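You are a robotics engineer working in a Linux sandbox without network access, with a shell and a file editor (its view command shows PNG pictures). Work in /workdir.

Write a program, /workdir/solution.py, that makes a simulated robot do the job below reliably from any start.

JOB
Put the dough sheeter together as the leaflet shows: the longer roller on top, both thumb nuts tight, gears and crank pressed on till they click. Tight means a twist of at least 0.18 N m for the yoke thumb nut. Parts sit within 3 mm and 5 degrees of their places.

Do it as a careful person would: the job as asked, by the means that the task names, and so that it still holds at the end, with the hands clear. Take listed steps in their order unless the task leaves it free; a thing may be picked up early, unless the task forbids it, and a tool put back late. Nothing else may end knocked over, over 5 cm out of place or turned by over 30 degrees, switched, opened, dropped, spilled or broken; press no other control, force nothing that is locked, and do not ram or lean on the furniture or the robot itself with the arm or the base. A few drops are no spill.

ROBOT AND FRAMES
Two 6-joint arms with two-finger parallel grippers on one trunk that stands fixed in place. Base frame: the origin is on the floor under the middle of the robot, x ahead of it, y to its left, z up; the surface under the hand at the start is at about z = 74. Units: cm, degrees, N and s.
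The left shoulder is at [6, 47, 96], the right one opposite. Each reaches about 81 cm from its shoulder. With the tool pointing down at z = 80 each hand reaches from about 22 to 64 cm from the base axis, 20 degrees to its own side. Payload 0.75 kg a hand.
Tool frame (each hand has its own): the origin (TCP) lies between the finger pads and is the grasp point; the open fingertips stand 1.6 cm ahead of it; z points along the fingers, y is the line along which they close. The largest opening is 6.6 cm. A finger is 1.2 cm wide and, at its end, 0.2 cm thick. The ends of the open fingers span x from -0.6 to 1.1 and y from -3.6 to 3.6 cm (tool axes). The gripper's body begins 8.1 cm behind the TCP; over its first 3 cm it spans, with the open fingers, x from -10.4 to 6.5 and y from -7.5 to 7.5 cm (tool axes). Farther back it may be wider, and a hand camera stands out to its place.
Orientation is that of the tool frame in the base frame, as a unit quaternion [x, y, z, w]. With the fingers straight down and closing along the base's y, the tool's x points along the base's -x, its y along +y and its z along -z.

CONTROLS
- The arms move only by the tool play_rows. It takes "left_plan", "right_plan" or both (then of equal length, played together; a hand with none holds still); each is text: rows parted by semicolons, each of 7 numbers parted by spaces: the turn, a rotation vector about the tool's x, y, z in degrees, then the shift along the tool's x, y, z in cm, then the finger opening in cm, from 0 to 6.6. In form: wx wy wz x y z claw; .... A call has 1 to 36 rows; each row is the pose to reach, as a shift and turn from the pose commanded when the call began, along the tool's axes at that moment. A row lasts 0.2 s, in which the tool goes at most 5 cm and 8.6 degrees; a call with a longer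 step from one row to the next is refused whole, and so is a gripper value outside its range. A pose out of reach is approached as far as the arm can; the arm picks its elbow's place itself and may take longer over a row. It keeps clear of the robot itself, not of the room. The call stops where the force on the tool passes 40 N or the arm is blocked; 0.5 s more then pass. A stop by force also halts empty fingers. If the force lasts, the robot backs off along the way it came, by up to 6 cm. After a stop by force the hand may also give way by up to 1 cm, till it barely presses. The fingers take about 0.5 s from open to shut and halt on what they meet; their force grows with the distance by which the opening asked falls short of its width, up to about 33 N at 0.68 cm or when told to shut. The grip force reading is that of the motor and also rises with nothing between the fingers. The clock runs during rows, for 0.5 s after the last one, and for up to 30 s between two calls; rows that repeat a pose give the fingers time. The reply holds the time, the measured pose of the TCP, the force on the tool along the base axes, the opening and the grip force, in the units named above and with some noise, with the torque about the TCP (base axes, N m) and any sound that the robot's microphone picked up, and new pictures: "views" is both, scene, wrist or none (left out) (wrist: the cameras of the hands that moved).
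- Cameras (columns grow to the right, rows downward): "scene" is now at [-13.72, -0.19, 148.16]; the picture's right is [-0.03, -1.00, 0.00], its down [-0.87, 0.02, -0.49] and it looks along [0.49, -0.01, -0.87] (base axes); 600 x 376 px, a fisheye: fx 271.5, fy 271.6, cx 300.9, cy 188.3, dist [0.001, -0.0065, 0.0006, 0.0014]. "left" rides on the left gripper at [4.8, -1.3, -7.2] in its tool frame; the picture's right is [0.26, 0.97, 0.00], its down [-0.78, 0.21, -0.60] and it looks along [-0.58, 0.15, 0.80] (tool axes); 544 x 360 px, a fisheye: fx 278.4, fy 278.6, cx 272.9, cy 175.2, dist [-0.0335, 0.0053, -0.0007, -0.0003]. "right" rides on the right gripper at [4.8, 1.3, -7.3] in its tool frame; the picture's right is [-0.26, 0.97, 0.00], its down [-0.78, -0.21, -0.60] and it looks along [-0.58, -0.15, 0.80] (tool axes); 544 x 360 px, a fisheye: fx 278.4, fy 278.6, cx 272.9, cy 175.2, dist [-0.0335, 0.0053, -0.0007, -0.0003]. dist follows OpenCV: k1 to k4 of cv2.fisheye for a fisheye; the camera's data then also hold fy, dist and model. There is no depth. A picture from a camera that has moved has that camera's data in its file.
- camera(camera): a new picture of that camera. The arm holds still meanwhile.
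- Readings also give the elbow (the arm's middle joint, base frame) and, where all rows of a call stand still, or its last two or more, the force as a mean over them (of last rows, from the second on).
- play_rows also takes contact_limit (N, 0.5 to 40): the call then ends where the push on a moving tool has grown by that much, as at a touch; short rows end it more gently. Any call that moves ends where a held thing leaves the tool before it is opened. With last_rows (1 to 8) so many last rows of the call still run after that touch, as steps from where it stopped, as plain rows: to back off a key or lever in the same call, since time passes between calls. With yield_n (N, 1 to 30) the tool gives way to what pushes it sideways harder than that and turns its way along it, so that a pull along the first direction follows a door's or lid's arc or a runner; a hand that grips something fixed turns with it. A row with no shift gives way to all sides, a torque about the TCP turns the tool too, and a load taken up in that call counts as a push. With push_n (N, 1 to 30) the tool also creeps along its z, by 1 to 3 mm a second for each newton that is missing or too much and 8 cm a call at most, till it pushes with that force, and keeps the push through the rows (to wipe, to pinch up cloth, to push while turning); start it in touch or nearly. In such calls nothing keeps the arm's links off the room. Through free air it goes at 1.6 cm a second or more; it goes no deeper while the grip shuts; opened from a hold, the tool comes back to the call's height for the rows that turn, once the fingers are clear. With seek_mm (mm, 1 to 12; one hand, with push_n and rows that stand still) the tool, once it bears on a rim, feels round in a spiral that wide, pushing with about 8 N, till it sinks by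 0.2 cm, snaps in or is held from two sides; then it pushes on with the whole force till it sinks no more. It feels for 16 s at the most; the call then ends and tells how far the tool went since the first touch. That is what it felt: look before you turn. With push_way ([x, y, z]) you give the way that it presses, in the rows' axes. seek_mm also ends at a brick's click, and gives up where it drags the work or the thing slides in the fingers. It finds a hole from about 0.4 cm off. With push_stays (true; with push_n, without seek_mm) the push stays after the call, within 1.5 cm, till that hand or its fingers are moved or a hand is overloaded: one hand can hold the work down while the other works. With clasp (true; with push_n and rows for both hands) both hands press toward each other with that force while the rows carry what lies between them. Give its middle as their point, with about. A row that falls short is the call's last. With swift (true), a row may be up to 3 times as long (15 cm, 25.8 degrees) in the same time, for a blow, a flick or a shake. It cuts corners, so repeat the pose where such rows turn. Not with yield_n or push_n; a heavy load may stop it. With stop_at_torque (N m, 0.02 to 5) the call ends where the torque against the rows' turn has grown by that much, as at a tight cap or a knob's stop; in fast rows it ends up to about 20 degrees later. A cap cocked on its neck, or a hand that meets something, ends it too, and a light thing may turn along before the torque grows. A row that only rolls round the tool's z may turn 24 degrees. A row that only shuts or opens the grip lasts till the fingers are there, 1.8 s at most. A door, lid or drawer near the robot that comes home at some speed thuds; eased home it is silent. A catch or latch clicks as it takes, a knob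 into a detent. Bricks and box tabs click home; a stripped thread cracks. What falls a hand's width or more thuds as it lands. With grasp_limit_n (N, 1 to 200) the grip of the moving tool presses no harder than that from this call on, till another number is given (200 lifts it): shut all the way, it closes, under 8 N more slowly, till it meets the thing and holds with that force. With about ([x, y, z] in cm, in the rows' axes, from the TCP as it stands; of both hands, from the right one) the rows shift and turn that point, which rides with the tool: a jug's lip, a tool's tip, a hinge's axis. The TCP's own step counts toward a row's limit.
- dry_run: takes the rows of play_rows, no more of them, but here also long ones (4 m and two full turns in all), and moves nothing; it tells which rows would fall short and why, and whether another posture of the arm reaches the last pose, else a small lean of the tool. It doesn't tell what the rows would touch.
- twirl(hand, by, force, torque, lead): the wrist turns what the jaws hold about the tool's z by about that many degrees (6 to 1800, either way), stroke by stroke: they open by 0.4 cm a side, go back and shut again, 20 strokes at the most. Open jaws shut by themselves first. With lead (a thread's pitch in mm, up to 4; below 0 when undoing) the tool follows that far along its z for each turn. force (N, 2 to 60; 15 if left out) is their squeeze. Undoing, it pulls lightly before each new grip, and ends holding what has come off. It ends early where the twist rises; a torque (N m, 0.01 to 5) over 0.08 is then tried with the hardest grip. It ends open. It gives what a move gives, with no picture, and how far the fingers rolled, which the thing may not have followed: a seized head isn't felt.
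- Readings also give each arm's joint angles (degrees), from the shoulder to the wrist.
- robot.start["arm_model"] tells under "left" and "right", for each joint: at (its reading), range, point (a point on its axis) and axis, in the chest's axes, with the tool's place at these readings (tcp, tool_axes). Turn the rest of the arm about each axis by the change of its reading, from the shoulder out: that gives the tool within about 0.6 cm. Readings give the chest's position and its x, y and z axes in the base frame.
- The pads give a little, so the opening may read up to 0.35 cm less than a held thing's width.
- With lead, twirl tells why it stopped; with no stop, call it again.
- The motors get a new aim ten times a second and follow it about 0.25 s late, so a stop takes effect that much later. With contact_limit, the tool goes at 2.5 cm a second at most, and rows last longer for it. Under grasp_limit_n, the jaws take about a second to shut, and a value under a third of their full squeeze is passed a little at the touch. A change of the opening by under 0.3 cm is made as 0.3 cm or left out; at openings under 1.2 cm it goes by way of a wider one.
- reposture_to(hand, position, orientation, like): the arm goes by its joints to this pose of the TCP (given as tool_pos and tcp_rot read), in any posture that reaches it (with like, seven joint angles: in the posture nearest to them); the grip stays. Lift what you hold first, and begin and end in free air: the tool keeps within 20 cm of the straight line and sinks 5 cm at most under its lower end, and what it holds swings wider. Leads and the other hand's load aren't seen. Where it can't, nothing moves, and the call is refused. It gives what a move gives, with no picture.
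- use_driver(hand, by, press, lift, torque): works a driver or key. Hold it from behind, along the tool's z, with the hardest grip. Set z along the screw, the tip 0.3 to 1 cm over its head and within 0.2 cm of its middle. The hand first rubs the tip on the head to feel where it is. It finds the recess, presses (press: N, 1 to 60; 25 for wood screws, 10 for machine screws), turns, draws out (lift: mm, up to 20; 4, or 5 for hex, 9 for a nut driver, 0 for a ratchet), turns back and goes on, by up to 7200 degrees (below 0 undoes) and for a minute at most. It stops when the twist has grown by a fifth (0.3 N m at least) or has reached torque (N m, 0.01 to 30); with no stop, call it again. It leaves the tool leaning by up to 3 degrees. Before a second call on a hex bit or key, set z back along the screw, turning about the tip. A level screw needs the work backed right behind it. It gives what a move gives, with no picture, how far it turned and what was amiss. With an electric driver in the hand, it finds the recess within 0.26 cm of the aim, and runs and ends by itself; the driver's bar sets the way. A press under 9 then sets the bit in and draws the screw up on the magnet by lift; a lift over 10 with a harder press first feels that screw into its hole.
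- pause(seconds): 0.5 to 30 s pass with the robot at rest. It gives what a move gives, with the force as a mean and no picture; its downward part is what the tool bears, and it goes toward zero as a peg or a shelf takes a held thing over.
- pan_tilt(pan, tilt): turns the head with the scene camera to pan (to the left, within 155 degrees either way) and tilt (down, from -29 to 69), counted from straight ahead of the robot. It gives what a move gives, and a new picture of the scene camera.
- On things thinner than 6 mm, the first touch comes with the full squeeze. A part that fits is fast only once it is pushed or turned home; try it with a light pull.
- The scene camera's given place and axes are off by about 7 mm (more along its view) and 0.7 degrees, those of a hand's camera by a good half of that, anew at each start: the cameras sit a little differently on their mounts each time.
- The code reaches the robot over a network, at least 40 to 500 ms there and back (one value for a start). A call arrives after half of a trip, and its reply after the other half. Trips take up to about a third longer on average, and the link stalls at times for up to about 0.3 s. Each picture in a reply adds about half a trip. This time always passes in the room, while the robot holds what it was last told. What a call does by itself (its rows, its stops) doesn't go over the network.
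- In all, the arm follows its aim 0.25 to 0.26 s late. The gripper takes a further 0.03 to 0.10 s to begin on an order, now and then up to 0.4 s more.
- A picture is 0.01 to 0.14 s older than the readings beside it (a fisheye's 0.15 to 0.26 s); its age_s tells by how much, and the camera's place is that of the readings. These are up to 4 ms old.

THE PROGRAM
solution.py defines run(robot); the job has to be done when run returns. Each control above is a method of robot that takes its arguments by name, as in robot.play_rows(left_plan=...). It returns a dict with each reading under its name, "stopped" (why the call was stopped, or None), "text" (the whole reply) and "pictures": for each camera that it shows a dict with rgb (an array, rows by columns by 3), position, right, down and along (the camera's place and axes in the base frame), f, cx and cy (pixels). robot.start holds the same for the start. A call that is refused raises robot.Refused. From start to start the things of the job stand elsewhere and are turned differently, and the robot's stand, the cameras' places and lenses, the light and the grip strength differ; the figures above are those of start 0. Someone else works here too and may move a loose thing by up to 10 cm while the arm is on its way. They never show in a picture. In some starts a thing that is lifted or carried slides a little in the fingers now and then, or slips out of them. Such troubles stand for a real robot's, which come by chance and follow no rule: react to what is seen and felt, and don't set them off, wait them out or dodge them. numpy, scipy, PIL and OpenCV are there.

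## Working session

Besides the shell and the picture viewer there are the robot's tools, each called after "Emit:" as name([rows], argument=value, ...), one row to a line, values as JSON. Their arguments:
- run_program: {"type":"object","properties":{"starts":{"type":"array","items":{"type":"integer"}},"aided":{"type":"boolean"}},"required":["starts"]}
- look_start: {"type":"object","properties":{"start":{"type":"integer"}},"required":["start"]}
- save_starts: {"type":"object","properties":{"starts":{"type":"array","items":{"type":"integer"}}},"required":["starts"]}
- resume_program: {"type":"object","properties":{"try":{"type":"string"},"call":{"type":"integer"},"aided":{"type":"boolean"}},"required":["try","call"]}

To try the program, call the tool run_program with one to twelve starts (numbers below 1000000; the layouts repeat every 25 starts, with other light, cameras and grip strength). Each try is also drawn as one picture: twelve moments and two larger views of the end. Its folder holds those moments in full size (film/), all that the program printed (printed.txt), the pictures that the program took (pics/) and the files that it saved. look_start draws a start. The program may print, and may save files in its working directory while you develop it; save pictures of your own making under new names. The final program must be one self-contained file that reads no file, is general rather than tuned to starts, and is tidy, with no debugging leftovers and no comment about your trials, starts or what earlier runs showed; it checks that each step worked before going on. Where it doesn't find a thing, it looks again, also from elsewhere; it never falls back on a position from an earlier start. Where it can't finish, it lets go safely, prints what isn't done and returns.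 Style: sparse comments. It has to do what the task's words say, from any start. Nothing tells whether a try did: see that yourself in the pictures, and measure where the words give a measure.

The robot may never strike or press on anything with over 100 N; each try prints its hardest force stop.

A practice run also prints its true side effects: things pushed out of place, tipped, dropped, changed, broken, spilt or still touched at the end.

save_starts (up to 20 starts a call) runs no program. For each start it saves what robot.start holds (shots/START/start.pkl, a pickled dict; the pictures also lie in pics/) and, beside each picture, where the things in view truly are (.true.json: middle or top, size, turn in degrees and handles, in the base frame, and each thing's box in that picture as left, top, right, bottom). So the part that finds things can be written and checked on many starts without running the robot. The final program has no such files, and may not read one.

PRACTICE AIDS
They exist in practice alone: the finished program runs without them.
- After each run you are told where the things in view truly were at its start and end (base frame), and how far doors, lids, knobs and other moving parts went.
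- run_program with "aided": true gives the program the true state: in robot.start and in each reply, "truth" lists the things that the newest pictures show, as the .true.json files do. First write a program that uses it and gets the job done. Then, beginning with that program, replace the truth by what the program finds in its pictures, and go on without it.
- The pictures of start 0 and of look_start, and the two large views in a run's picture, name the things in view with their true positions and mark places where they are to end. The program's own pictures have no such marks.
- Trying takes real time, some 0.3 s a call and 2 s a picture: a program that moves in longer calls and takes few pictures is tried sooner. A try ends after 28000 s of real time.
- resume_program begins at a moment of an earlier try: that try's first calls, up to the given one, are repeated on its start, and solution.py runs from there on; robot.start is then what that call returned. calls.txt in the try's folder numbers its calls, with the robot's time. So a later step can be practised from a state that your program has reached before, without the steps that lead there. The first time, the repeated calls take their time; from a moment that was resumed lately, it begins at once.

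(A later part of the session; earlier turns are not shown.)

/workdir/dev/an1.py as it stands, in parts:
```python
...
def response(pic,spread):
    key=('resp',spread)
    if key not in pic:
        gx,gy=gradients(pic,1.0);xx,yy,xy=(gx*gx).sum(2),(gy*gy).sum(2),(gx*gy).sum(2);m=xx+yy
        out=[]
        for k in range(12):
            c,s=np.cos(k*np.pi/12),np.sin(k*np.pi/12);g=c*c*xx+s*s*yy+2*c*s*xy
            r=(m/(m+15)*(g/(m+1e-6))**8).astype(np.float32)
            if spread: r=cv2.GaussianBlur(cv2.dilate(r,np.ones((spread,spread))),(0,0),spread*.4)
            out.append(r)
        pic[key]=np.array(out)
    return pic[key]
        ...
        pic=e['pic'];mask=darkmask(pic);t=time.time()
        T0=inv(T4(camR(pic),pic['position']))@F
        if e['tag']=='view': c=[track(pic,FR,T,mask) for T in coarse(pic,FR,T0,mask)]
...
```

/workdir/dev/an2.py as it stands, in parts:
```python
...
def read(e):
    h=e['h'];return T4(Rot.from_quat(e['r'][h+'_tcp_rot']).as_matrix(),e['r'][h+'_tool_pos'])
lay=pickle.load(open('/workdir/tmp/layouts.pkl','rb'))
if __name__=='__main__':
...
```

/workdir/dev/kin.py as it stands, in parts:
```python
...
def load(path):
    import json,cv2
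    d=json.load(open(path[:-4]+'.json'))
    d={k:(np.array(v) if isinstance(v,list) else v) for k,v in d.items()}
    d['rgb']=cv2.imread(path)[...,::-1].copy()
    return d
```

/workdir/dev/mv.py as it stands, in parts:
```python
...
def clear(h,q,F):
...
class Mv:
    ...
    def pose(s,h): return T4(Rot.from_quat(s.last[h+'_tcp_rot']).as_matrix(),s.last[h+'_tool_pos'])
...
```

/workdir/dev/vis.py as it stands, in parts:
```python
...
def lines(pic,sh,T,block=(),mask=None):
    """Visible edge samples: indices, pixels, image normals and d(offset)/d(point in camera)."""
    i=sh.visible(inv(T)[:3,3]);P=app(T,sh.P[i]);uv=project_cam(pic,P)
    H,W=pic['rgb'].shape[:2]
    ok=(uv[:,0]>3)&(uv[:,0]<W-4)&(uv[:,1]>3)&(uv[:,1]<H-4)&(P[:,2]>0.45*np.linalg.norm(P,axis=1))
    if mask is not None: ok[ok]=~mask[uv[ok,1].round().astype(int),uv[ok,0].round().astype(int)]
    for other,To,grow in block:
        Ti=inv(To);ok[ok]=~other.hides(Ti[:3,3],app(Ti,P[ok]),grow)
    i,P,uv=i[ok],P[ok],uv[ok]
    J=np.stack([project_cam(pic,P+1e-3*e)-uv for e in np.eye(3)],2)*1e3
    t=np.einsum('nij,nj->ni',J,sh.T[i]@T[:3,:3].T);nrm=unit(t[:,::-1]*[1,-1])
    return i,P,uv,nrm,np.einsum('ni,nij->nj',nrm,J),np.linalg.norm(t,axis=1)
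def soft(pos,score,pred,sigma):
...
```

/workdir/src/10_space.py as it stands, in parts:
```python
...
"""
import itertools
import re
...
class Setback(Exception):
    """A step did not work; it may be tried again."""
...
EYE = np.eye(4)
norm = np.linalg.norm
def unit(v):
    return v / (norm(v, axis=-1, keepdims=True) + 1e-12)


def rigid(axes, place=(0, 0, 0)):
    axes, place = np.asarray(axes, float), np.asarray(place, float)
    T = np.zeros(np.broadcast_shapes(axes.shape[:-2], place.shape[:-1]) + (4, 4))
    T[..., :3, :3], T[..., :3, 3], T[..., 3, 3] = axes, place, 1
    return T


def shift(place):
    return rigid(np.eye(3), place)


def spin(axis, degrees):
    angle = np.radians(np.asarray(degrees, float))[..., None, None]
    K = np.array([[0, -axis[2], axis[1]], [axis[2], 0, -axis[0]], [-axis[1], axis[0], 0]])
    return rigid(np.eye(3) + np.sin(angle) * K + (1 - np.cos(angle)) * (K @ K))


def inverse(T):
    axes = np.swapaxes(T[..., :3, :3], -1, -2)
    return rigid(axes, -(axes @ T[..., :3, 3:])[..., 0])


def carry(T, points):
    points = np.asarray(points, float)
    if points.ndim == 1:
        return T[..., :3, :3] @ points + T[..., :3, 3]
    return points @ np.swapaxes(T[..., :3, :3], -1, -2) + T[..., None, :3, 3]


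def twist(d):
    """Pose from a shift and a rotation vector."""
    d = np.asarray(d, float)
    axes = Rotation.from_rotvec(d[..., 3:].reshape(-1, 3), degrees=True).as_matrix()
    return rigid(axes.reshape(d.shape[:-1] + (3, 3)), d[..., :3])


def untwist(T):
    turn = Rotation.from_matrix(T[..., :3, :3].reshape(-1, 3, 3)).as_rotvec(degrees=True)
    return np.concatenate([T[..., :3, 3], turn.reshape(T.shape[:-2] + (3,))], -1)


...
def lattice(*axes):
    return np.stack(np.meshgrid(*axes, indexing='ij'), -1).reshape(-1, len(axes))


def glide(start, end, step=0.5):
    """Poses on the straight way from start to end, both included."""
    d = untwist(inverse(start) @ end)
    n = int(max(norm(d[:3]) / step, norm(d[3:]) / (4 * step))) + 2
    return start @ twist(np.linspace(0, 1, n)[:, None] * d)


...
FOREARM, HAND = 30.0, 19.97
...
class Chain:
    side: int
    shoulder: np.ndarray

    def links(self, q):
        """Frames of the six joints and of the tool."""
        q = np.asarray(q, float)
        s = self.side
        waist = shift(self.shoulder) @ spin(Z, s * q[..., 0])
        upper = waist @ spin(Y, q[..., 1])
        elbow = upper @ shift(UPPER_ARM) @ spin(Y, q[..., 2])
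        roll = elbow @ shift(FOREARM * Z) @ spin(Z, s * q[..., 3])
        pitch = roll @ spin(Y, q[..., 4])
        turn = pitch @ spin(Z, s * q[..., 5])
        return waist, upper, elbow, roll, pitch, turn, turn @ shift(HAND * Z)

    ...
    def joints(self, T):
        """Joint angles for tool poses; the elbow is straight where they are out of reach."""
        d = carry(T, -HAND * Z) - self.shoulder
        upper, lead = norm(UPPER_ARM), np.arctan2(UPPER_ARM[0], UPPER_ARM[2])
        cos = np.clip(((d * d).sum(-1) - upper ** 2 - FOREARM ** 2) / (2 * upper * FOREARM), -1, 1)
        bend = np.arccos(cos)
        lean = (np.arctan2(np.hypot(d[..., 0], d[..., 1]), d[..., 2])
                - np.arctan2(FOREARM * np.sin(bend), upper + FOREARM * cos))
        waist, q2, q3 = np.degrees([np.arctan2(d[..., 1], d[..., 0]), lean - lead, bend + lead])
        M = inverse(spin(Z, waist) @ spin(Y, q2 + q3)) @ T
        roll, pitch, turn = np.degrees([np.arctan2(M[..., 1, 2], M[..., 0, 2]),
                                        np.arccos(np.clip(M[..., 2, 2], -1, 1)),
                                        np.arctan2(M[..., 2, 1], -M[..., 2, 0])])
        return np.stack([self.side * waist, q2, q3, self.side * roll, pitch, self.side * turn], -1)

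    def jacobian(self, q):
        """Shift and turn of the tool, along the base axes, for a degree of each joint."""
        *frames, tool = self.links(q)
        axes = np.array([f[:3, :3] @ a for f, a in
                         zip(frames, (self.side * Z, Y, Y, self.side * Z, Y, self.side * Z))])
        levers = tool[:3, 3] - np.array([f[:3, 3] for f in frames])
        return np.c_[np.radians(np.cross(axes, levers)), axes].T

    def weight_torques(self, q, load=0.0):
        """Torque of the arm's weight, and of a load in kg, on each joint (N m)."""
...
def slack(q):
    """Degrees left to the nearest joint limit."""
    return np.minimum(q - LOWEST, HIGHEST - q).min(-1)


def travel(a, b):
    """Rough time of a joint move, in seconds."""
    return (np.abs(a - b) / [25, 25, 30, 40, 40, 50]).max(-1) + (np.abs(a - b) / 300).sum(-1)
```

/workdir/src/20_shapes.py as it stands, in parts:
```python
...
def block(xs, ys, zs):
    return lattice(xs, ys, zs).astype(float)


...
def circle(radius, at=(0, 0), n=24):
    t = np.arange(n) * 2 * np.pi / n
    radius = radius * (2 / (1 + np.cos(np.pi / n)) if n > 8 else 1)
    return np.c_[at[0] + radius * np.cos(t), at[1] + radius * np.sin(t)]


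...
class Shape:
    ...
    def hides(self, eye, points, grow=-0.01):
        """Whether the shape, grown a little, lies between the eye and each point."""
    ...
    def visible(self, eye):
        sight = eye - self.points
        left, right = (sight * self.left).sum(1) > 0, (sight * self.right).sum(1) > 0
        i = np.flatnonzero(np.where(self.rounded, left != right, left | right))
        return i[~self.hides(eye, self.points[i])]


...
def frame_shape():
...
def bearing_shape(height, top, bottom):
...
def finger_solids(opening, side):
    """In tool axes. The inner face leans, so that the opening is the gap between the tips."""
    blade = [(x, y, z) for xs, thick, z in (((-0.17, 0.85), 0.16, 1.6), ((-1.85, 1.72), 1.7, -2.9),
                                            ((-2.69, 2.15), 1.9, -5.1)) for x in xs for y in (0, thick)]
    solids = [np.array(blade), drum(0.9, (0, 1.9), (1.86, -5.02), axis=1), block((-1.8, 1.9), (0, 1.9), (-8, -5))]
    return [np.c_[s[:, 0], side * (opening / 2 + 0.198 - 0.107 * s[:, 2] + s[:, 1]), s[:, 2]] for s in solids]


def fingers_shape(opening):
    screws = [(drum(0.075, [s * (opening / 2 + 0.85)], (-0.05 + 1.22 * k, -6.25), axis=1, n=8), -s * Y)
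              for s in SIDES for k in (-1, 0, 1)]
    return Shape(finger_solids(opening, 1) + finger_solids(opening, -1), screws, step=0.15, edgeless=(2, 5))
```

```bash
cd /workdir; cat > src/30_sight.py <<'EOF'


# ---------------------------------------------------------------- pictures and edges

class View:
    """A fisheye picture, its camera's pose and the shapes that stand in front of it."""

    def __init__(self, picture, pose=None, screens=()):
        self.rgb = picture['rgb']
        self.size = np.array(self.rgb.shape[1::-1])
        self.focal, self.middle = np.array([picture['f'], picture['fy']]), np.array([picture['cx'], picture['cy']])
        self.dist = picture['dist']
        given = rigid(np.column_stack([picture[k] for k in ('right', 'down', 'along')]), picture['position'])
        self.pose = twist(untwist(given)) if pose is None else pose
        self.screens = list(screens)
        self.cache = {}

    @property
    def eye(self):
        return self.pose[:3, 3]

    def stretch(self, angle):
        return 1 + angle ** 2 * np.polyval(self.dist[::-1], angle ** 2)

    def pixels(self, points):
        p = (points - self.eye) @ self.pose[:3, :3]
        off = np.hypot(p[..., 0], p[..., 1]) + 1e-9
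        angle = np.arctan2(off, p[..., 2])
        return self.middle + self.focal * p[..., :2] * (angle * self.stretch(np.minimum(angle, 1.3)) / off)[..., None]

    def rays(self, pixels):
        p = (np.asarray(pixels, float) - self.middle) / self.focal
        angle = off = norm(p, axis=-1, keepdims=True) + 1e-9
        for _ in range(5):
            angle = off / self.stretch(angle)
        return np.concatenate([p * np.sin(angle) / off, np.cos(angle)], -1) @ self.pose[:3, :3].T

    def on_level(self, pixels, z):
        rays = self.rays(pixels)
        return self.eye + rays * (z - self.eye[2]) / np.minimum(rays[..., 2:], -1e-3)

    def inside(self, pixels, border=3):
        return (((pixels > border) & (pixels < self.size - 1 - border)).all(-1)
                & (norm(pixels - self.middle, axis=-1) < self.focal[0] - border))

    def lookup(self, image, pixels):
        u, v = np.moveaxis(np.clip(np.round(pixels), 0, self.size - 1).astype(int), -1, 0)
        return image[v, u]

    def hidden(self, points, others=(), grow=0.06):
        hidden = np.zeros(len(points), bool)
        for shape, T in self.screens + list(others):
            back = inverse(T)
            hidden[~hidden] = shape.hides(carry(back, self.eye), carry(back, points[~hidden]), grow)
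        return hidden

    def gradients(self):
        if 'gradients' not in self.cache:
            tone = 255 * (self.rgb.astype(np.float32) / 255) ** 0.75
            tone = cv2.GaussianBlur(tone, (0, 0), 0.8)
            self.cache['gradients'] = [cv2.Sobel(tone, -1, *order, scale=1 / 8) for order in ((1, 0), (0, 1))]
        return self.cache['gradients']

    def edge_maps(self, spread):
        """How much of an edge there is near each pixel, for twelve directions of its normal."""
        if spread not in self.cache:
            gx, gy = self.gradients()
            xx, yy, xy = (gx * gx).sum(2), (gy * gy).sum(2), (gx * gy).sum(2)
            maps = []
            for t in np.arange(12) * np.pi / 12:
                c, s = float(np.cos(t)), float(np.sin(t))
                aligned = (c * c * xx + s * s * yy + 2 * c * s * xy) / (xx + yy + 1e-6)
                edge = cv2.dilate((xx + yy) / (xx + yy + 15) * cv2.pow(aligned, 8), np.ones((spread, spread)))
                maps.append((255 * cv2.GaussianBlur(edge, (0, 0), 0.4 * spread)).astype(np.uint8))
            self.cache[spread] = np.array(maps)
        return self.cache[spread]

    def edges(self, shape, T, others=()):
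        """The shape's edge samples in view: points, pixels, normals, pixels per cm of shift, weights."""
        i = shape.visible(carry(inverse(T), self.eye))
        points = carry(T, shape.points[i])
        shown = self.inside(self.pixels(points))
        shown[shown] = ~self.hidden(points[shown], others)
        i, points = i[shown], points[shown]
        pixels = self.pixels(points)
        rate = np.stack([self.pixels(points + 1e-3 * axis) - pixels for axis in np.eye(3)], 2) * 1e3
        along = np.einsum('nij,nj->ni', rate, shape.along[i] @ T[:3, :3].T)
        normals = unit(along[:, ::-1] * [1, -1])
        weights = np.minimum(1, norm(along, axis=1) * shape.length[i] / 3)
        return points, pixels, normals, np.einsum('ni,nij->nj', normals, rate), weights

    def edges_across(self, pixels, normals, reach):
        """Offsets and strengths of the four best edges along each normal."""
        steps = np.arange(-reach - 1, reach + 1.1, 0.5)
        tangents = normals[:, ::-1] * [1, -1]
        across = along = 0
        for aside in (-1.2, 0, 1.2):
            at = ((pixels + aside * tangents)[:, None] + steps[:, None] * normals[:, None]).astype(np.float32)
            gx, gy = (cv2.remap(g, at, None, cv2.INTER_CUBIC) / 3 for g in self.gradients())
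            across = across + gx * normals[:, 0, None, None] + gy * normals[:, 1, None, None]
            along = along + gx * tangents[:, 0, None, None] + gy * tangents[:, 1, None, None]
        across, along = (across ** 2).sum(2), (along ** 2).sum(2)
        size = np.sqrt(across)
        a, b, c = size[:, :-2], size[:, 1:-1], size[:, 2:]
        strength = across / (across + 8) * (across / (across + along + 1e-6)) ** 3
        strength = np.where((b > a) & (b >= c), strength[:, 1:-1], 0)
        offsets = steps[1:-1] + 0.25 * np.clip((a - c) / (a - 2 * b + c - 1e-9), -1, 1)
        best = np.argsort(-strength * np.exp(-0.5 * (offsets / reach) ** 2), axis=1)[:, :4]
        return np.take_along_axis(offsets, best, 1), np.take_along_axis(strength, best, 1)


@dataclass
class Fit:
    pose: np.ndarray
    information: np.ndarray
    quality: float
    support: float


def fit_edges(views, shape, T, spread, about=None, others=(), reaches=(5, 3, 2)):
    """Moves the shape onto the pictures' edges; spread is its leeway along and round the axes of about."""
    about = T @ shift(shape.centre) if about is None else about
    local, spread = inverse(about) @ T, np.maximum(spread, 1e-3)
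    moved = np.zeros(6)
    for reach in reaches:
        found = []
        for view in views:
            points, pixels, normals, rate, weights = view.edges(shape, about @ twist(moved) @ local, others)
            if len(points):
                rate = rate @ about[:3, :3]
                levers = carry(inverse(about), points) - moved[:3]
                found.append((np.c_[rate, np.radians(np.cross(levers, rate))], weights,
                              *view.edges_across(pixels, normals, reach + 1)))
        if not found:
            return Fit(T, np.zeros((6, 6)), 0, 0)
        A, weights, offsets, strengths = map(np.concatenate, zip(*found))

        def pull(step, width):
            share = strengths * np.exp(-0.5 * ((offsets - (A @ step)[:, None]) / width) ** 2)
            total = share.sum(1)
            return (share * offsets).sum(1) / (total + 1e-9), weights * total / (total + 0.25)

        step = np.zeros(6)
        for width in np.geomspace(0.6 * reach, max(0.7, 0.25 * reach), 8):
            wanted, trust = pull(step, width)
            weighted = A.T * (0.3 * trust / width ** 2)
            information = weighted @ A
            step = np.linalg.solve(information + np.diag(spread ** -2), weighted @ wanted - moved / spread ** 2)
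        moved = untwist(shift(moved[:3]) @ twist(step) @ twist(np.r_[0, 0, 0, moved[3:]]))
    support = pull(step, 1.0)[1].sum()
    return Fit(about @ twist(moved) @ local, information, support / (weights.sum() + 1), support)


def rank_moves(view, shape, T, moves, others=(), spread=5, keep=3):
    """The few of many small moves that lay the shape best on the picture's edges, all unlike."""
    points, _, normals, _, weights = view.edges(shape, T, others)
    some = np.flatnonzero(weights > 0.3)
    some = some[::max(1, len(some) // 200)]
    if not len(some):
        return [T]
    way = np.round(np.arctan2(normals[some, 1], normals[some, 0]) / np.pi * 12).astype(int) % 12
    scores = []
    for batch in np.array_split(moves, len(moves) // 500 + 1):
        u, v = np.clip(view.pixels(carry(batch, points[some])).round(), 0, view.size - 1).astype(int).T
        scores.append(view.edge_maps(spread)[way[:, None], v, u].mean(0))
    scores = np.concatenate(scores)
    marks = view.pixels(carry(moves, points[some[::max(1, len(some) // 10)]]))
    best = []
    for _ in range(keep):
        i = scores.argmax()
        best.append(moves[i] @ T)
        scores[norm(marks - marks[i], axis=2).mean(1) < 1.5 * spread] = -1
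    return best
EOF
cat > src/40_arm.py <<'EOF'


# ---------------------------------------------------------------- the arms

OPEN = 6.6
PARKED = np.array([-5, -35, 122, 0, 80, 0.0])
# How far the joints give to weight (degrees per N m) and to friction (degrees, and more per N m).
SAG = np.array([0, 0.135, 0.15, 0.5, 0.3, 0])
STICK = np.array([0.13, 0.35, 0.25, 0.17, 0.2, 0.25])
STICK_LOADED = np.array([0, 0.05, 0.06, 0, 0, 0])
SCATTER = np.array([0.05, 0.12, 0.15, 0.12, 0.12, 0.15])


class Stopped(Setback):
    pass


class Arm:
    """One arm. Its readings are off by constant joint offsets, which the calibration finds."""

    def __init__(self, robot, hand, side):
        self.robot, self.hand, self.side = robot, hand, side
        self.nominal = Chain(side, np.array(robot.start['chest position']) + [6, -47 * side, 0])
        self.chain = self.nominal
        self.offsets = np.zeros(6)
        axes = [[-0.2562 * side, 0.9666, 0], [-0.776, -0.2057 * side, -0.5962], [-0.5762, -0.1528 * side, 0.8029]]
        self.design_mount = self.mount = twist(untwist(rigid(np.transpose(axes), [4.84, 1.27 * side, -7.26])))
        self.opening, self.load = OPEN, 0.0
        self.learned = np.zeros((2, 6))
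        self.finger_shapes = {}
        self.note(robot.start)
        self.aim = None

    def note(self, reply):
        """Takes in a reply; the joint angles are sharpened with the other rounded readings."""
        self.reply = reply
        q = np.delete(np.array(self.reading('joint angles'), float), 2)
        tool = self.nominal.tool(q)
        turn = Rotation.from_quat(self.reading('tcp_rot')) * Rotation.from_matrix(tool[:3, :3]).inv()
        miss = np.r_[self.reading('tool_pos') - tool[:3, 3], turn.as_rotvec(degrees=True)]
        noise = np.repeat([0.012, 0.05], 3)
        A = self.nominal.jacobian(q) / noise[:, None]
        self.read = q + np.linalg.solve(A.T @ A + np.eye(6) / 0.035 ** 2, A.T @ (miss / noise))

    def reading(self, name):
        return np.array(self.reply[f'{self.hand}_{name}'])

    @property
    def q(self):
        return self.read + self.offsets

    @property
    def tool(self):
        return self.chain.tool(self.q)

    @property
    def width(self):
        return float(self.reading('width'))

    def fingers(self):
        gap = round(self.width, 2)
        if gap not in self.finger_shapes:
            self.finger_shapes = {gap: fingers_shape(gap)}
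        return self.finger_shapes[gap]

    def look(self):
        picture = self.robot.camera(camera=self.hand)['pictures'][self.hand]
        return View(picture, self.tool @ self.mount, [(self.fingers(), self.tool)])

    def lead(self, q, way):
        """How far the aim has to run ahead of joints that move one way (+1 or -1)."""
        torques = self.chain.weight_torques(q, self.load)
        return (way * (STICK + STICK_LOADED * np.abs(torques)) - SAG * torques
                + np.where(way > 0, self.learned[1], self.learned[0]))

    def resume(self):
        """Gives the arm a known aim, where it stands. It has to be in free air."""
        aim = self.read - SAG * self.chain.weight_torques(self.q, self.load)
        T = self.nominal.tool(aim)
        self.note(self.robot.reposture_to(
            hand=self.hand, position=T[:3, 3].tolist(), like=np.insert(aim, 2, 0).tolist(),
            orientation=Rotation.from_matrix(T[:3, :3]).as_quat().tolist()))
        self.aim = aim

    def send(self, steps, **options):
        """Plays poses relative to the present aim."""
        rows = ';'.join(' '.join(f'{v:.4f}' for v in (*d[3:], *d[:3], self.opening)) for d in untwist(steps))
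        self.note(self.robot.play_rows(**{f'{self.hand}_plan': rows}, **options))
        return self.reply['stopped']

    def play(self, aims, **options):
        """Plays aims for the joints, with more rows between those that lie too far apart."""
        aims = np.vstack([self.aim, aims])
        T = self.nominal.tool(aims)
        d = untwist(inverse(T[:-1]) @ T[1:])
        rolls = np.abs(d[:, :5]).max(1) < 1e-6
        parts = np.maximum(norm(d[:, :3], axis=1) / 4.7, norm(d[:, 3:], axis=1) / np.where(rolls, 23, 8.2))
        rows = np.vstack([np.linspace(a, b, int(n) + 2)[1:] for a, b, n in zip(aims, aims[1:], parts)])
        for batch in np.array_split(rows, -(-len(rows) // 36)):
            stopped = self.send(inverse(self.nominal.tool(self.aim)) @ self.nominal.tool(batch), **options)
            self.aim = self.read.copy() if stopped else batch[-1]
            if stopped:
                raise Stopped(f'the {self.hand} arm stopped: {stopped}')

    def follow(self, path, pace=3.5, rest=0, extra=0.0, **options):
        """Follows joint angles at pace (cm a row), with the aim led by what weight and friction take."""
        path = np.vstack([self.q, path])
        T = self.chain.tool(path)
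        d = untwist(inverse(T[:-1]) @ T[1:])
        cost = np.max([norm(d[:, :3], axis=1), norm(d[:, 3:], axis=1) / 2.1, np.abs(np.diff(path, axis=0)).max(1) / 3], 0)
        clock = np.r_[0, np.cumsum(cost / pace + 1e-9)]
        rows = int(clock[-1] + min(clock[-1], 1.5)) + 1
        speed = np.minimum(1, (np.minimum(np.arange(rows), np.arange(rows)[::-1]) + 1) / 2.5)
        times = np.r_[0, np.cumsum(speed)] / speed.sum() * clock[-1]
        path = np.column_stack([np.interp(times, clock, angles) for angles in path.T])
        leads = self.lead(path, 1), self.lead(path, -1)
        lead, anchor, way, aims = self.aim - self.read, path[0], np.zeros(6), []
        for k in range(1, len(path)):
            moves = np.abs(path[k] - anchor) > 0.03
            way = np.where(moves, np.sign(path[k] - anchor), way)
            anchor = np.where(moves, path[k], anchor)
            wanted = np.where(moves, np.where(way > 0, leads[0][k], leads[1][k]) + extra, lead)
            if k == 1 and np.abs(wanted - lead).max() > 0.5:
                aims.append(path[0] - self.offsets + lead + 0.75 * (wanted - lead))
            lead = wanted
            aims.append(anchor - self.offsets + lead)
        self.play(aims + aims[-1:] * rest, **options)
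        return way

    def learn(self, goal, way):
        miss = np.clip(goal - self.q, -0.5, 0.5)
        self.learned += 0.2 * miss * [way < 0, way > 0]

    def settle(self, goal, tolerance, axes=np.eye(3), point=TIP, tries=6):
        """Nudges joints until a point of the tool is within tolerance (shift and turn, along axes) of its goal."""
        extra = np.zeros((2, 6))
        for _ in range(tries):
            tool = self.tool
            turn = untwist(goal @ inverse(tool))[3:]
            miss = np.r_[(carry(goal, point) - carry(tool, point)) @ axes, turn @ axes] / tolerance
            if np.abs(miss).max() < 1:
                return True
            J = self.chain.jacobian(self.q)
            J = np.r_[axes.T @ (J[:3] + np.radians(np.cross(J[3:].T, tool[:3, :3] @ point)).T), axes.T @ J[3:]]
            J /= np.asarray(tolerance)[:, None]
            choices = []
            for used in lattice(*[[0, 1]] * 6)[1:]:
                A = J * used
                step = np.linalg.solve(A.T @ A + 0.3 * np.eye(6), A.T @ miss)
                step[np.abs(step) < 0.035] = 0
                noise = ((J * SCATTER * (step != 0)) ** 2).sum()
                choices.append((((J @ step - miss) ** 2).sum() + 0.3 * noise + 1e3 * (not step.any()), step))
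            step = min(choices, key=lambda choice: choice[0])[1]
            wanted = self.q + step
            way = self.follow([wanted], extra=np.where(step > 0, extra[1], extra[0]))
            extra += np.clip(wanted - self.q, -0.6, 0.6) * [way < 0, way > 0]
        return False

    def slide(self, goal, pace=1.5, **options):
        """Moves the tool straight to a pose."""
        path = self.chain.joints(glide(self.tool, goal))
        if slack(path).min() < -4 or np.abs(np.diff(np.vstack([self.q, path]), axis=0)).max() > 25:
            raise Setback(f'the {self.hand} arm cannot go straight there')
        return path[-1], self.follow(path, pace, **options)

    def grip(self, opening, force=200):
        self.opening = float(np.clip(opening, 0, OPEN))
        self.send(np.array([EYE]), grasp_limit_n=force)
EOF
cat > src/50_room.py <<'EOF'


# ---------------------------------------------------------------- keeping clear

TABLE = 74.0
CLUTTER = 4.6


@dataclass
class Bulk:
    """A box, or a cylinder along its z."""
    pose: np.ndarray
    half: np.ndarray
    round: bool = False

    def at(self, T):
        return Bulk(T @ self.pose, self.half, self.round)


def crate(xs, ys, zs):
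    ends = np.array([xs, ys, zs], float)
    return Bulk(shift(ends.mean(1)), np.abs(ends[:, 1] - ends[:, 0]) / 2)


def rod(radius, a, b):
    a, b = np.asarray(a, float), np.asarray(b, float)
    along = unit(b - a)
    across = unit(np.cross(along, X if abs(along[0]) < 0.9 else Y))
    return Bulk(rigid(np.column_stack([across, np.cross(along, across), along]), (a + b) / 2),
                np.array([radius, 1e3, norm(b - a) / 2]), True)


def frame_bulk():
    bulk = [crate((-6, 6), (-10, 10), (0, 1.7)), crate((-4, -3.2), (-6.6, 6.6), (0, 4.3)),
            crate((0, 7.05), (-6.6, 6.6), (-0.4, 0)).at(shift([3.2, 0, 8.9]) @ spin(Y, -14))]
    for s in SIDES:
        ys = (s * 6.6, s * 8.2)
        bulk += [crate((-4, 4), ys, (0, SLOT_FLOOR))] + [crate((t * 1.25, t * 4), ys, (0, POST_TOP)) for t in SIDES]
        bulk += [rod(0.3, (x, s * CHEEK, 14), (x, s * CHEEK, top)) for x, top in ((-STUD, STUD_TOP), (STUD, 15.8))]
    return bulk


def skin(corners, step):
    """Points on the faces of a solid, given by its corners as block() orders them."""
    c = np.reshape(corners, (2, 2, 2, 3))
    counts = [int(norm(np.diff(c, axis=k), axis=-1).max() / step) + 2 for k in range(3)]
    t = lattice(*[np.linspace(0, 1, n) for n in counts])
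    t = t[((t == 0) | (t == 1)).any(1)]
    u, v, w = (np.c_[1 - t[:, k], t[:, k]] for k in range(3))
    return np.einsum('ni,nj,nk,ijkc->nc', u, v, w, c)


class Body:
    """Small balls on the hand and on what it holds, in tool axes, grouped for a quick first test."""

    def __init__(self, opening, held=None):
        balls = [(skin(block(*size), 1.0), 0.45) for size in (
            ((-1.9, 1.9), (-7.5, 7.5), (-10.2, -7.4)), ((4.3, 6.4), (-2.1, 2.1), (-9, -7.3)),
            ((1.9, 4.3), (-1.3, 1.3), (-8.9, -8.2)), ((-10.6, -5.8), (-2.2, 2.2), (-14, -9)),
            ((-5.8, 2.4), (-2, 2), (-14, -10)), ((-3.3, 2.6), (-3.8, 3.8), (-17.5, -12.5)),
            ((-2.8, 2.9), (opening / 2 + 0.8, opening / 2 + 2.7), (-7.4, -4.2)),
            ((-2.8, 2.9), (-opening / 2 - 2.7, -opening / 2 - 0.8), (-7.4, -4.2)))]
        for side in SIDES:
            blade = finger_solids(opening, side)[0].reshape(3, 4, 3)
            for levels, step, radius in ((blade[:2], 0.4, 0.03), (blade[1:], 0.7, 0.2)):
                balls.append((skin(np.stack(levels, 1), step), radius))
        if held is not None:
            balls.append((held, 0.1))
        balls = np.vstack([np.c_[points, np.full(len(points), radius)] for points, radius in balls])
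        groups = [balls]
        while len(groups) < 96:
            group = groups.pop(int(np.argmax([len(g) * np.ptp(g[:, :3], axis=0).max() for g in groups])))
            order = group[:, np.ptp(group[:, :3], axis=0).argmax()].argsort()
            groups += np.array_split(group[order], 2)
        most = max(map(len, groups))
        self.balls = np.array([np.resize(g, (most, 4)) for g in groups])
        self.centres = self.balls[..., :3].mean(1)
        self.radii = (norm(self.balls[..., :3] - self.centres[:, None], axis=2) + self.balls[..., 3]).max(1)


class Obstacles:
    def __init__(self, bulk):
        self.back = inverse(np.array([b.pose for b in bulk]))
        self.half = np.array([b.half for b in bulk])
        self.round = np.array([b.round for b in bulk])

    def distance(self, points, which):
        """From points (n, m, 3) to the n bulks named by which."""
        p = np.abs(carry(self.back[which], points))
        p[..., 0] = np.where(self.round[which, None], np.hypot(p[..., 0], p[..., 1]), p[..., 0])
        p -= self.half[which, None]
        return norm(np.maximum(p, 0), axis=-1) + np.minimum(p.max(-1), 0)

    def hand_gap(self, body, tools, enough):
        gaps = np.full(len(tools), float(enough))
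        for first in range(0, len(tools), 32):
            T = tools[first:first + 32]
            every = np.arange(len(self.half))
            near = every[self.distance(carry(T, -6 * Z)[None], every).min(1) < 24 + enough]
            centres = carry(T, body.centres).reshape(1, -1, 3)
            rough = self.distance(centres, near).reshape(len(near), len(T), -1) - body.radii
            sure = (rough + 2 * body.radii).min((0, 2), initial=enough)
            which, k, group = np.nonzero(rough < sure[:, None])
            balls = body.balls[group]
            fine = self.distance(carry(T[k], balls[..., :3]), near[which]) - balls[..., 3]
            np.minimum.at(gaps, first + k, fine.min(1))
        return gaps

    def gap(self, chain, body, q, enough=3.0):
        """The least distance of hand, wrist and forearm to anything, for each posture."""
        _, _, elbow, *_, tool = chain.links(np.reshape(q, (-1, 6)))
        spine = carry(elbow, np.linspace(0, FOREARM, 9)[:, None] * Z)
        every = np.arange(len(self.half))
        arm = self.distance(spine.reshape(1, -1, 3), every).min(0).reshape(len(tool), -1).min(1) - 4.5
        return np.minimum(arm, self.hand_gap(body, tool, enough))


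def arm_bulk(arm):
    _, upper, elbow, wrist, *_, tool = arm.chain.links(arm.q)
    return [rod(5, upper[:3, 3], elbow[:3, 3]), rod(5, elbow[:3, 3], carry(wrist, np.zeros(3))),
            crate((-11, 7), (-8, 8), (-25, 3)).at(tool)]


def joint_line(a, b):
    return np.linspace(a, b, int((np.abs(b - a) / [1.5, 1.5, 2, 4, 4, 7]).max()) + 2)


def find_route(chain, body, obstacles, start, goal, margin, rng):
    """Joint angles from start to goal through free air, with the gap at each."""
    ends = obstacles.gap(chain, body, [start, goal], margin + 2)
    places = chain.tool([start, goal])[:, :3, 3]
    if ends[1] < 0:
        raise Setback('there is no room for the hand')

    def leg(a, b):
        path = joint_line(a, b)
        away = norm(chain.tool(path)[:, None, :3, 3] - places, axis=2)
        needed = np.minimum(margin, (ends - 0.15 + 0.25 * away).min(1))
        if (obstacles.gap(chain, body, path[::4], margin) < needed[::4]).any():
            return None
        gaps = obstacles.gap(chain, body, path, margin + 2)
        return (path, gaps) if (gaps >= needed).all() else None

    nodes, legs = np.array([start, goal]), {}
    for wide in (0, 0.3, 0.6, 1, 1.5):
        if wide:
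            share = np.clip(rng.uniform(-0.25, 1.25, (40, 1)), 0, 1)
            q = start + share * (goal - start)
            lift = wide * (rng.uniform(0, 25, (40, 1)) * Z + rng.normal(0, 5, (40, 3)))
            q = np.where(rng.random((40, 1)) < 0.5, chain.joints(shift(lift) @ chain.tool(q)),
                         q + wide * (rng.normal(0, 12, (40, 6)) - 20 * np.eye(6)[1]))
            q = q[slack(q) > 0]
            nodes = np.vstack([nodes, q[obstacles.gap(chain, body, q, margin) >= margin]]) if len(q) else nodes
        cost = travel(nodes[:, None], nodes[None]) + 0.3
        for (i, j), found in legs.items():
            cost[i, j] = np.inf if found is None else cost[i, j]
        for _ in range(40):
            ahead = cost[:, 1].copy()
            ahead[1] = 0
            for _ in range(3):
                ahead = np.minimum(ahead, (cost + ahead).min(1))
            if not np.isfinite(ahead[0]):
                break
            stops = [0]
            while stops[-1] != 1:
                stops.append(int((cost[stops[-1]] + ahead).argmin()))
            for pair in zip(stops, stops[1:]):
                if pair not in legs:
                    legs[pair] = leg(*nodes[list(pair)])
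                if legs[pair] is None:
                    cost[pair] = np.inf
                    break
            else:
                return [np.concatenate(part) for part in zip(*(legs[pair] for pair in zip(stops, stops[1:])))]
    raise Setback('there is no free way for the arm')
EOF
cat > dev/build.py <<'EOF'
import glob,sys
src=''.join(open(f).read() for f in sorted(glob.glob('/workdir/src/*.py')))
open('/workdir/dev/lib.py','w').write(src)
if 'final' in sys.argv: open('/workdir/solution.py','w').write(src)
print(len(src.splitlines()),'lines')
EOF
python dev/build.py; cd dev; python - <<'EOF'
from lib import *
import time,pickle,kin
c=Chain(-1,np.array([6,47,96.]));q=np.array([40,20,70,20,60,30.])
print(c.tool(q)[:3,3],kin.fk('left',q)[0],c.joints(c.tool(q)),c.weight_torques(q))
t=time.time();F=frame_shape();print(time.time()-t,len(F.points),len(F.planes))
for f in (lambda:bearing_shape(3.7,1,1),gear_shape,nut_shape,yoke_shape,lambda:fingers_shape(3.)):
    t=time.time();s=f();print(time.time()-t,len(s.points),len(s.planes))
t=time.time();b=Body(3.);print(time.time()-t,b.balls.shape,b.radii.round(1))
o=Obstacles([x.at(shift([40,0,74])) for x in frame_bulk()]+[crate((0,100),(-100,100),(60,78.6))])
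T0=shift([35,25,83])@spin(Y,180);T1=shift([40,-2,95])@spin(Y,180)@spin(Z,90)
t=time.time();p,g=find_route(c,b,o,c.joints(T0),c.joints(T1),2,np.random.default_rng(0));print(time.time()-t,len(p),g.round(1))
EOF
```

```text
840 lines
[ 44.97491272   6.57458085 105.90250897] [ 44.97491272   6.57458085 105.90250897] [40. 20. 70. 20. 60. 30.] [ 0.          7.54386298  4.2461604  -0.20946225  0.43639833  0.03282489]
0.05901741981506348 1886 166
0.030331134796142578 646 78
0.027423620223999023 694 128
0.0067822933197021484 272 26
0.0062177181243896484 292 10
0.033165931701660156 1048 82
0.03563094139099121 (96, 75, 4) [1.  1.  3.6 2.1 2.  2.5 2.6 5.1 2.  2.6 2.6 5.4 2.6 2.9 2.4 2.4 2.1 2.2
 3.5 2.5 2.5 3.8 2.8 3.1 2.9 3.  3.5 2.1 1.5 1.3 1.  1.  1.  0.9 2.8 3.2
 2.2 2.2 2.2 2.2 2.3 2.5 2.2 2.7 3.1 3.3 2.9 3.4 2.8 3.  2.6 2.6 2.7 2.8
 2.8 3.3 2.6 3.  2.9 2.6 3.2 2.7 2.6 2.9 2.4 2.7 2.2 2.7 2.1 2.7 1.3 1.3
 1.3 1.4 1.3 1.3 1.5 1.3 2.6 2.5 2.8 2.1 1.  0.8 1.  0.9 2.7 2.1 2.8 0.7
 1.8 1.9 1.9 1.8 0.7 0.5]
0.024373769760131836 55 [2.8 3.1 3.4 3.8 4.  4.  4.  4.  4.  4.  4.  4.  4.  4.  4.  4.  4.  4.
 3.7 3.5 3.2 3.  2.8 2.6 2.4 2.4 2.4 2.4 2.6 2.8 3.1 3.5 3.9 4.  4.  4.
 4.  4.  4.  4.  4.  4.  4.  4.  4.  4.  4.  4.  4.  4.  4.  4.  4.  4.
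 4. ]
```

```bash
cd /workdir; python - <<'EOF'
import re
p='src/10_space.py';s=open(p).read()
s=s.replace("    shoulder: np.ndarray\n","    base: np.ndarray\n").replace("waist = shift(self.shoulder) @","waist = self.base @")
s=s.replace("        d = carry(T, -HAND * Z) - self.shoulder\n","        T = inverse(self.base) @ T\n        d = carry(T, -HAND * Z)\n")
open(p,'w').write(s)
p='src/40_arm.py';s=open(p).read()
s=s.replace("Chain(side, np.array(robot.start['chest position']) + [6, -47 * side, 0])","Chain(side, shift(robot.start['chest position']) @ shift([6, -47 * side, 0]))")
open(p,'w').write(s)
EOF
cat > src/55_calib.py <<'EOF'


# ---------------------------------------------------------------- calibration

FRAME_MIDDLE = shift(9 * Z)


def whitener(information, floor):
    """Scales a pose error to unit spread, given a fit's information and the least spread to expect."""
    covariance = 2 * np.linalg.inv(information + 1e-2 * np.eye(6)) + np.diag(np.repeat(floor, 3) ** 2)
    return np.linalg.inv(np.linalg.cholesky(covariance))


class Calibration:
    """Finds the frame's place and each arm's joint offsets, camera mount and footing from the hand cameras."""

    ARM_SPREAD = np.r_[1.2, 0.6, 0.6, 3, 3, 4, 0.35, 0.35, 0.7, 0.3, 0.3, 0.3, 0.1, 0.1, 0.1, 0.25, 0.25, 0.01]

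    def __init__(self, arms, frame):
        self.arms, self.first_guess, self.frame = arms, frame, frame
        self.spread = np.r_[1.5, 1.5, 0.1, 2.5, np.tile(self.ARM_SPREAD, 2)]
        self.x = np.zeros(len(self.spread))
        self.sightings = {arm: [] for arm in arms}
        self.mounts = {}

    def frame_of(self, x):
        return self.first_guess @ shift(x[:3]) @ spin(Z, x[3])

    def arm_of(self, x, arm):
        offsets, mount, base = x[4:].reshape(2, 3, 6)[self.arms.index(arm)]
        return offsets, arm.design_mount @ twist(mount), Chain(arm.side, arm.nominal.base @ twist(base))

    def seen_from(self, x, arm, reads):
        offsets, mount, chain = self.arm_of(x, arm)
        return inverse(chain.tool(reads + offsets) @ mount) @ self.frame_of(x) @ FRAME_MIDDLE

    def misses(self, x, arm):
        if not self.sightings[arm]:
            return np.zeros((0, 6))
        reads, seen, weights = map(np.array, zip(*self.sightings[arm]))
        return np.einsum('nij,nj->ni', weights, untwist(inverse(seen) @ self.seen_from(x, arm, reads)))

    def residuals(self, x):
        parts = [x / self.spread] + [self.misses(x, arm).ravel() for arm in self.arms]
        for arm, (fingers, weight) in self.mounts.items():
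            parts.append(weight @ untwist(inverse(fingers) @ inverse(self.arm_of(x, arm)[1])))
        return np.concatenate(parts)

    def solve(self):
        for loss in ('soft_l1', 'cauchy'):
            found = least_squares(self.residuals, self.x, x_scale=self.spread, loss=loss, f_scale=3, max_nfev=25, ftol=1e-4)
            self.x = found.x
        self.information = found.jac.T @ found.jac
        self.frame = self.frame_of(self.x)
        for arm in self.arms:
            arm.offsets, arm.mount, arm.chain = self.arm_of(self.x, arm)

    def agreeing(self, arm):
        return int((norm(self.misses(self.x, arm), axis=1) < 6).sum())

    def see_fingers(self, arm, views):
        """In the mean of many pictures only the fingers stay sharp."""
        view = views[0].copy(inverse(EYE) @ arm.design_mount, np.mean([v.rgb for v in views], 0).astype(np.uint8))
        shape, steps = arm.fingers(), np.arange(-1.5, 1.51, 0.15)
        moves = shift(lattice(steps[3:-3], steps[3:-3], steps) @ arm.design_mount[:3, :3].T)
        fit = max((fit_edges([view], shape, T, np.repeat([0.3, 0.4], 3), T, reaches=(6, 4, 3, 2))
                   for T in rank_moves(view, shape, EYE, moves, spread=7)), key=lambda fit: fit.support)
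        if fit.quality > 0.45:
            self.mounts[arm] = inverse(view.pose) @ fit.pose, whitener(fit.information, [0.015, 0.05])
            arm.mount = inverse(self.mounts[arm][0])

    def see_frame(self, arm, read, view, shape, others=(), wide=False):
        guesses = [self.frame]
        if wide:
            turns = np.arange(-10, 10.1, 0.8)
            moves = view.pose @ twist(lattice([0], [0], [0], turns, turns, [-5, -2.5, 0, 2.5, 5])) @ inverse(view.pose)
            guesses = rank_moves(view, shape, self.frame, moves, others)
        fit = max((fit_edges([view], shape, T, np.repeat([1.5, 4] if wide else [0.2, 0.5], 3), T @ FRAME_MIDDLE, others,
                             (7, 5, 3, 2) if wide else (3, 2)) for T in guesses), key=lambda fit: fit.support)
        if fit.quality > 0.5 and fit.support > 80:
            self.sightings[arm].append((read, inverse(view.pose) @ fit.pose @ FRAME_MIDDLE,
                                        whitener(fit.information, [0.025, 0.07])))
        return fit

    def most_telling(self, arm, postures, count):
        """Picks postures whose pictures of the frame would fix the unknowns best, at little travel."""
        reads = postures - arm.offsets
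        now = inverse(self.seen_from(self.x, arm, reads))
        A = np.stack([untwist(now @ self.seen_from(self.x + 1e-3 * step, arm, reads)) * 1e3
                      for step in np.diag(self.spread)], -1) / np.repeat([0.05, 0.2], 3)[:, None]
        information, last, chosen = np.eye(len(self.x)), arm.q, []
        for _ in range(count):
            gain = np.linalg.slogdet(np.eye(6) + A @ np.linalg.inv(information) @ A.transpose(0, 2, 1))[1]
            i = (gain - 0.35 * travel(last, postures)).argmax()
            information, last = information + A[i].T @ A[i], postures[i]
            chosen.append(last)
        return min(itertools.permutations(chosen),
                   key=lambda order: travel(np.array((arm.q,) + order[:-1]), np.array(order)).sum())
EOF
python - <<'EOF'
p='/workdir/src/30_sight.py';s=open(p).read()
s=s.replace('''    @property
    def eye(self):''','''    def copy(self, pose, rgb):
        other = copy.copy(self)
        other.pose, other.rgb, other.screens, other.cache = pose, rgb, [], {}
        return other

    @property
    def eye(self):''')
open(p,'w').write(s)
p='/workdir/src/10_space.py';s=open(p).read()
s=s.replace('import itertools','import copy\nimport itertools');open(p,'w').write(s)
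p='/workdir/src/55_calib.py';s=open(p).read()
s=s.replace('inverse(EYE) @ arm.design_mount','arm.design_mount');open(p,'w').write(s)
EOF
cat > src/70_cell.py <<'EOF'


# ---------------------------------------------------------------- the workplace

class Workplace:
    """The two arms, and what is known of the table they work at."""

    def __init__(self, robot):
        self.robot = robot
        self.arms = [Arm(robot, 'left', -1), Arm(robot, 'right', 1)]
        self.rng = np.random.default_rng(0)
        self.frame_shape = frame_shape()
        self.calibration = None
        self.leaflet = None
        self.parts = []
        self.held = {}
        self.bodies = {}

    @property
    def frame(self):
        return self.calibration.frame

    def other(self, arm):
        return self.arms[1 - self.arms.index(arm)]

    def body(self, opening):
        key = round(opening, 1)
        if key not in self.bodies:
            self.bodies[key] = Body(key)
        return self.bodies[key]

    def furniture(self, arm):
        """What never moves: the table, the robot's own plate and pedestals, the frame and the leaflet."""
        bulk = [crate((-50, 150), (-150, 150), (0, TABLE)), crate((-30, 17.6), (-65, 65), (77, 83.5))]
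        bulk += [rod(9, carry(a.nominal.base, -13 * Z), carry(a.nominal.base, 4 * Z)) for a in self.arms]
        if self.calibration is None:
            return bulk + [crate((20, 150), (-150, 150), (0, TABLE + 18))]
        return bulk + [b.at(self.frame) for b in frame_bulk()] + self.leaflet

    def obstacles(self, arm, but=(), clutter=False):
        bulk = self.furniture(arm)
        bulk += [b.at(part.pose) for part in self.parts if part not in but and part not in self.held.values()
                 for b in part.kind.bulk]
        if clutter:
            bulk += [crate((18, 150), (-150, 150), (0, TABLE + CLUTTER))] + arm_bulk(self.other(arm))
        return Obstacles(bulk)

    def move(self, arm, goal, margin=2.0, rest=0):
        """Takes the arm through free air to a posture."""
        body = self.body(max(arm.opening, arm.width))
        if arm in self.held:
            part = self.held[arm]
            body = Body(arm.width, carry(part.grasp, part.kind.outline))
        path, gaps = find_route(arm.chain, body, self.obstacles(arm, clutter=True), arm.q, goal, margin, self.rng)
        way = arm.follow(path, np.clip(1.2 * gaps, 1.2, 4.2), rest)
        arm.learn(goal, way)

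    def park(self, arm):
        if np.abs(arm.q - PARKED)[:5].max() > 8:
            self.move(arm, np.r_[PARKED[:5], np.clip(arm.q[5], -100, 100)])

    def viewpoints(self, arm, targets, distances, lowest=40, margin=2.5):
        """Random free postures whose camera looks at the targets from at least that many degrees above."""
        n = len(targets)
        camera = (shift(targets) @ spin(Z, self.rng.uniform(0, 360, n)) @ spin(Y, 180 - self.rng.uniform(0, 90 - lowest, n))
                  @ spin(Z, self.rng.uniform(0, 360, n)) @ shift(-self.rng.uniform(*distances, (n, 1)) * Z))
        q = arm.chain.joints(camera @ spin(X, -8) @ inverse(arm.mount))
        q = q[(slack(q) > 8) & (np.abs(q[:, 3]) < 100)][:300]
        return q[self.obstacles(arm, clutter=True).gap(arm.chain, self.body(OPEN), q, margin) >= margin] if len(q) else q

    def find_frame(self, view):
        red, green, _ = np.moveaxis(cv2.GaussianBlur(view.rgb, (0, 0), 1).astype(np.float32), 2, 0)
        greenness = np.clip(10 * (green - red) / (green + red + 10) - 1, -1, 1) * (green - red > 6)
        on = np.vstack([lattice([-5.5, -4.7], np.linspace(-8, 8, 7), [1.2]), lattice([-5, -2, 1], [-9.3, 9.3], [1.2]),
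                        lattice([-STUD, STUD], [-CHEEK, CHEEK], [3, 6, 9, 12, 14])])
        off = np.vstack([lattice([-7.5], np.linspace(-9, 9, 7), [0]), lattice([-5, -2, 1], [-11.5, 11.5], [0]),
                         lattice([5, 8], [-4, 0, 4], [9.7])])
        places = shift(lattice(np.arange(26, 70), np.arange(-30, 31), [TABLE]))
        best = -np.inf, None
        for yaw in range(-30, 31, 5):
            T = places @ spin(Z, yaw)
            scores = (view.lookup(greenness, view.pixels(carry(T, on))).mean(1)
                      - view.lookup(greenness, view.pixels(carry(T, off))).mean(1))
            best = max(best, (scores.max(), T[scores.argmax()]), key=lambda pair: pair[0])
        if best[0] < 0.5:
            return None
        return fit_edges([view], self.frame_shape, best[1], [1, 1, 0, 0, 0, 5], reaches=(3, 2)).pose

    def calibrate(self, arm):
        """Looks at the frame from many postures. Returns the pictures, with their readings."""
        taken = []
        for count in (7, 4, 4):
            targets = carry(self.frame, 8 * Z) + self.rng.normal(0, 1.5, (4000, 3))
            postures = self.viewpoints(arm, targets, (21, 30), lowest=25, margin=4.5)
            new = []
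            for q in self.calibration.most_telling(arm, postures, count):
                self.move(arm, q, margin=4.5, rest=2)
                new.append((arm.read, arm.look()))
            taken += new
            self.calibration.see_fingers(arm, [view for _, view in taken])
            for read, view in new:
                self.repose(arm, read, view)
                self.calibration.see_frame(arm, read, view, self.frame_shape, wide=True)
                view.cache.clear()
            self.calibration.solve()
            if arm in self.calibration.mounts and self.calibration.agreeing(arm) >= 6:
                return taken
        raise Setback(f'the {arm.hand} arm could not be calibrated')

    @staticmethod
    def repose(arm, read, view):
        tool = arm.chain.tool(read + arm.offsets)
        view.pose, view.screens = tool @ arm.mount, [(view.screens[0][0], tool)]
EOF
python - <<'EOF'
p='/workdir/src/40_arm.py';s=open(p).read()
s=s.replace("        path = np.vstack([self.q, path])\n        T = self.chain.tool(path)","        path = np.vstack([self.q, path])\n        T = self.chain.tool(path)")
open(p,'w').write(s)
EOF
python dev/build.py
cat > dev/devtools.py <<'EOF'
"""Development helpers: logging proxy, checkpoints, drawing."""
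import pickle,os,sys,time,json
from lib import *
import lib
np.set_printoptions(suppress=True,precision=2,linewidth=200)
def which(): return int(os.getcwd().split('start')[-1].split('_')[0])
class Proxy:
    """Counts calls and logs replies."""
    def __init__(s,robot,n=0):
        s.robot=robot;s.start=robot.start;s.Refused=robot.Refused;s.n=n;s.verbose=False;s.truth={}
    def __getattr__(s,name):
        if name.startswith('__'): raise AttributeError(name)
        f=getattr(s.robot,name)
        def g(**k):
            s.n+=1;r=f(**k)
            with open('replies.txt','a') as o: o.write(f'--- {s.n} {name} { {a:(b if len(str(b))<150 else str(b)[:60]+" ... "+str(b)[-80:]) for a,b in k.items()} }\n{r.get("text")}\n')
            return r
        return g
    def __getstate__(s): return dict(n=s.n,verbose=s.verbose)
    def __setstate__(s,d): s.__dict__.update(d)
def save(w,name):
    bodies=w.bodies;w.bodies={}
    pickle.dump(w,open(f'ck_{name}.pkl','wb'));w.bodies=bodies
    print(f'== checkpoint {name} after call {w.robot.n}')
def restore(path,robot):
    w=pickle.load(open(path,'rb'));p=w.robot
    if robot is not None: p.robot=robot;p.start=robot.start;p.Refused=robot.Refused
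    return w
def draw(view,items,sc=3,at=None,half=70,rot=True,gamma=0.7,size=None):
    im=(255*(view.rgb[...,::-1]/255.)**gamma).astype(np.uint8)
    if at is not None:
        c=view.pixels(np.asarray(at,float));sc=(size or 420)/(2*half);o=c-half;W=H=size or 420
    else: o=np.zeros(2);W,H=int(view.size[0]*sc),int(view.size[1]*sc)
    im=cv2.warpAffine(im,np.array([[sc,0,-o[0]*sc],[0,sc,-o[1]*sc]]),(W,H),flags=cv2.INTER_CUBIC)
    for it in items:
        sh,T=it[:2];col=it[2] if len(it)>2 else (255,0,255)
        for u in (view.edges(sh,T,it[3] if len(it)>3 else ())[1]-o)*sc: cv2.circle(im,(int(u[0]*8),int(u[1]*8)),7,col,-1,cv2.LINE_AA,3)
    return im[::-1,::-1].copy() if rot else im
def tile(ims,cols):
    H=max(i.shape[0] for i in ims);W=max(i.shape[1] for i in ims)
    ims=[cv2.copyMakeBorder(i,0,H-i.shape[0],0,W-i.shape[1],0) for i in ims]
    while len(ims)%cols: ims.append(np.zeros_like(ims[0]))
    return np.vstack([np.hstack(ims[i:i+cols]) for i in range(0,len(ims),cols)])
def truth(s):
    return pickle.load(open('/workdir/tmp/layouts.pkl','rb'))[s%25][1]
def pick_truth(s,name): return [shift([*x['centre'][:2],74])@spin(Z,x['yaw']) for x in truth(s) if name in x['name']]
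EOF
cat > solution.py <<'EOF'
import sys; sys.path.insert(0,'/workdir/dev')
from devtools import *
def run(robot):
    t0=time.time()
    w=Workplace(Proxy(robot))
    for a in w.arms: a.resume()
    for a in w.arms: w.park(a)
    head=View(w.robot.camera(camera='scene')['pictures']['scene'])
    F=w.find_frame(head);print('frame',untwist(F))
    w.calibration=Calibration(w.arms,F);w.leaflet=[crate((24,50),(-32,32),(0,27)).at(F)]
    views={}
    for a in w.arms:
        views[a.hand]=w.calibrate(a);w.park(a)
        c=w.calibration;print(a.hand,len(views[a.hand]),norm(c.misses(c.x,a),axis=1),'learned',a.learned)
    print(untwist(w.frame),'\n',c.x[4:].reshape(6,6),'\n',np.sqrt(np.diag(np.linalg.inv(c.information)))[4:].reshape(6,6))
    for a in w.arms:
        for read,v in views[a.hand]: w.repose(a,read,v)
    pickle.dump((head,views),open('views.pkl','wb'))
    save(w,'cal');print('time',time.time()-t0,time.process_time(),a.reply['t'])
EOF
```

```text
1058 lines
```

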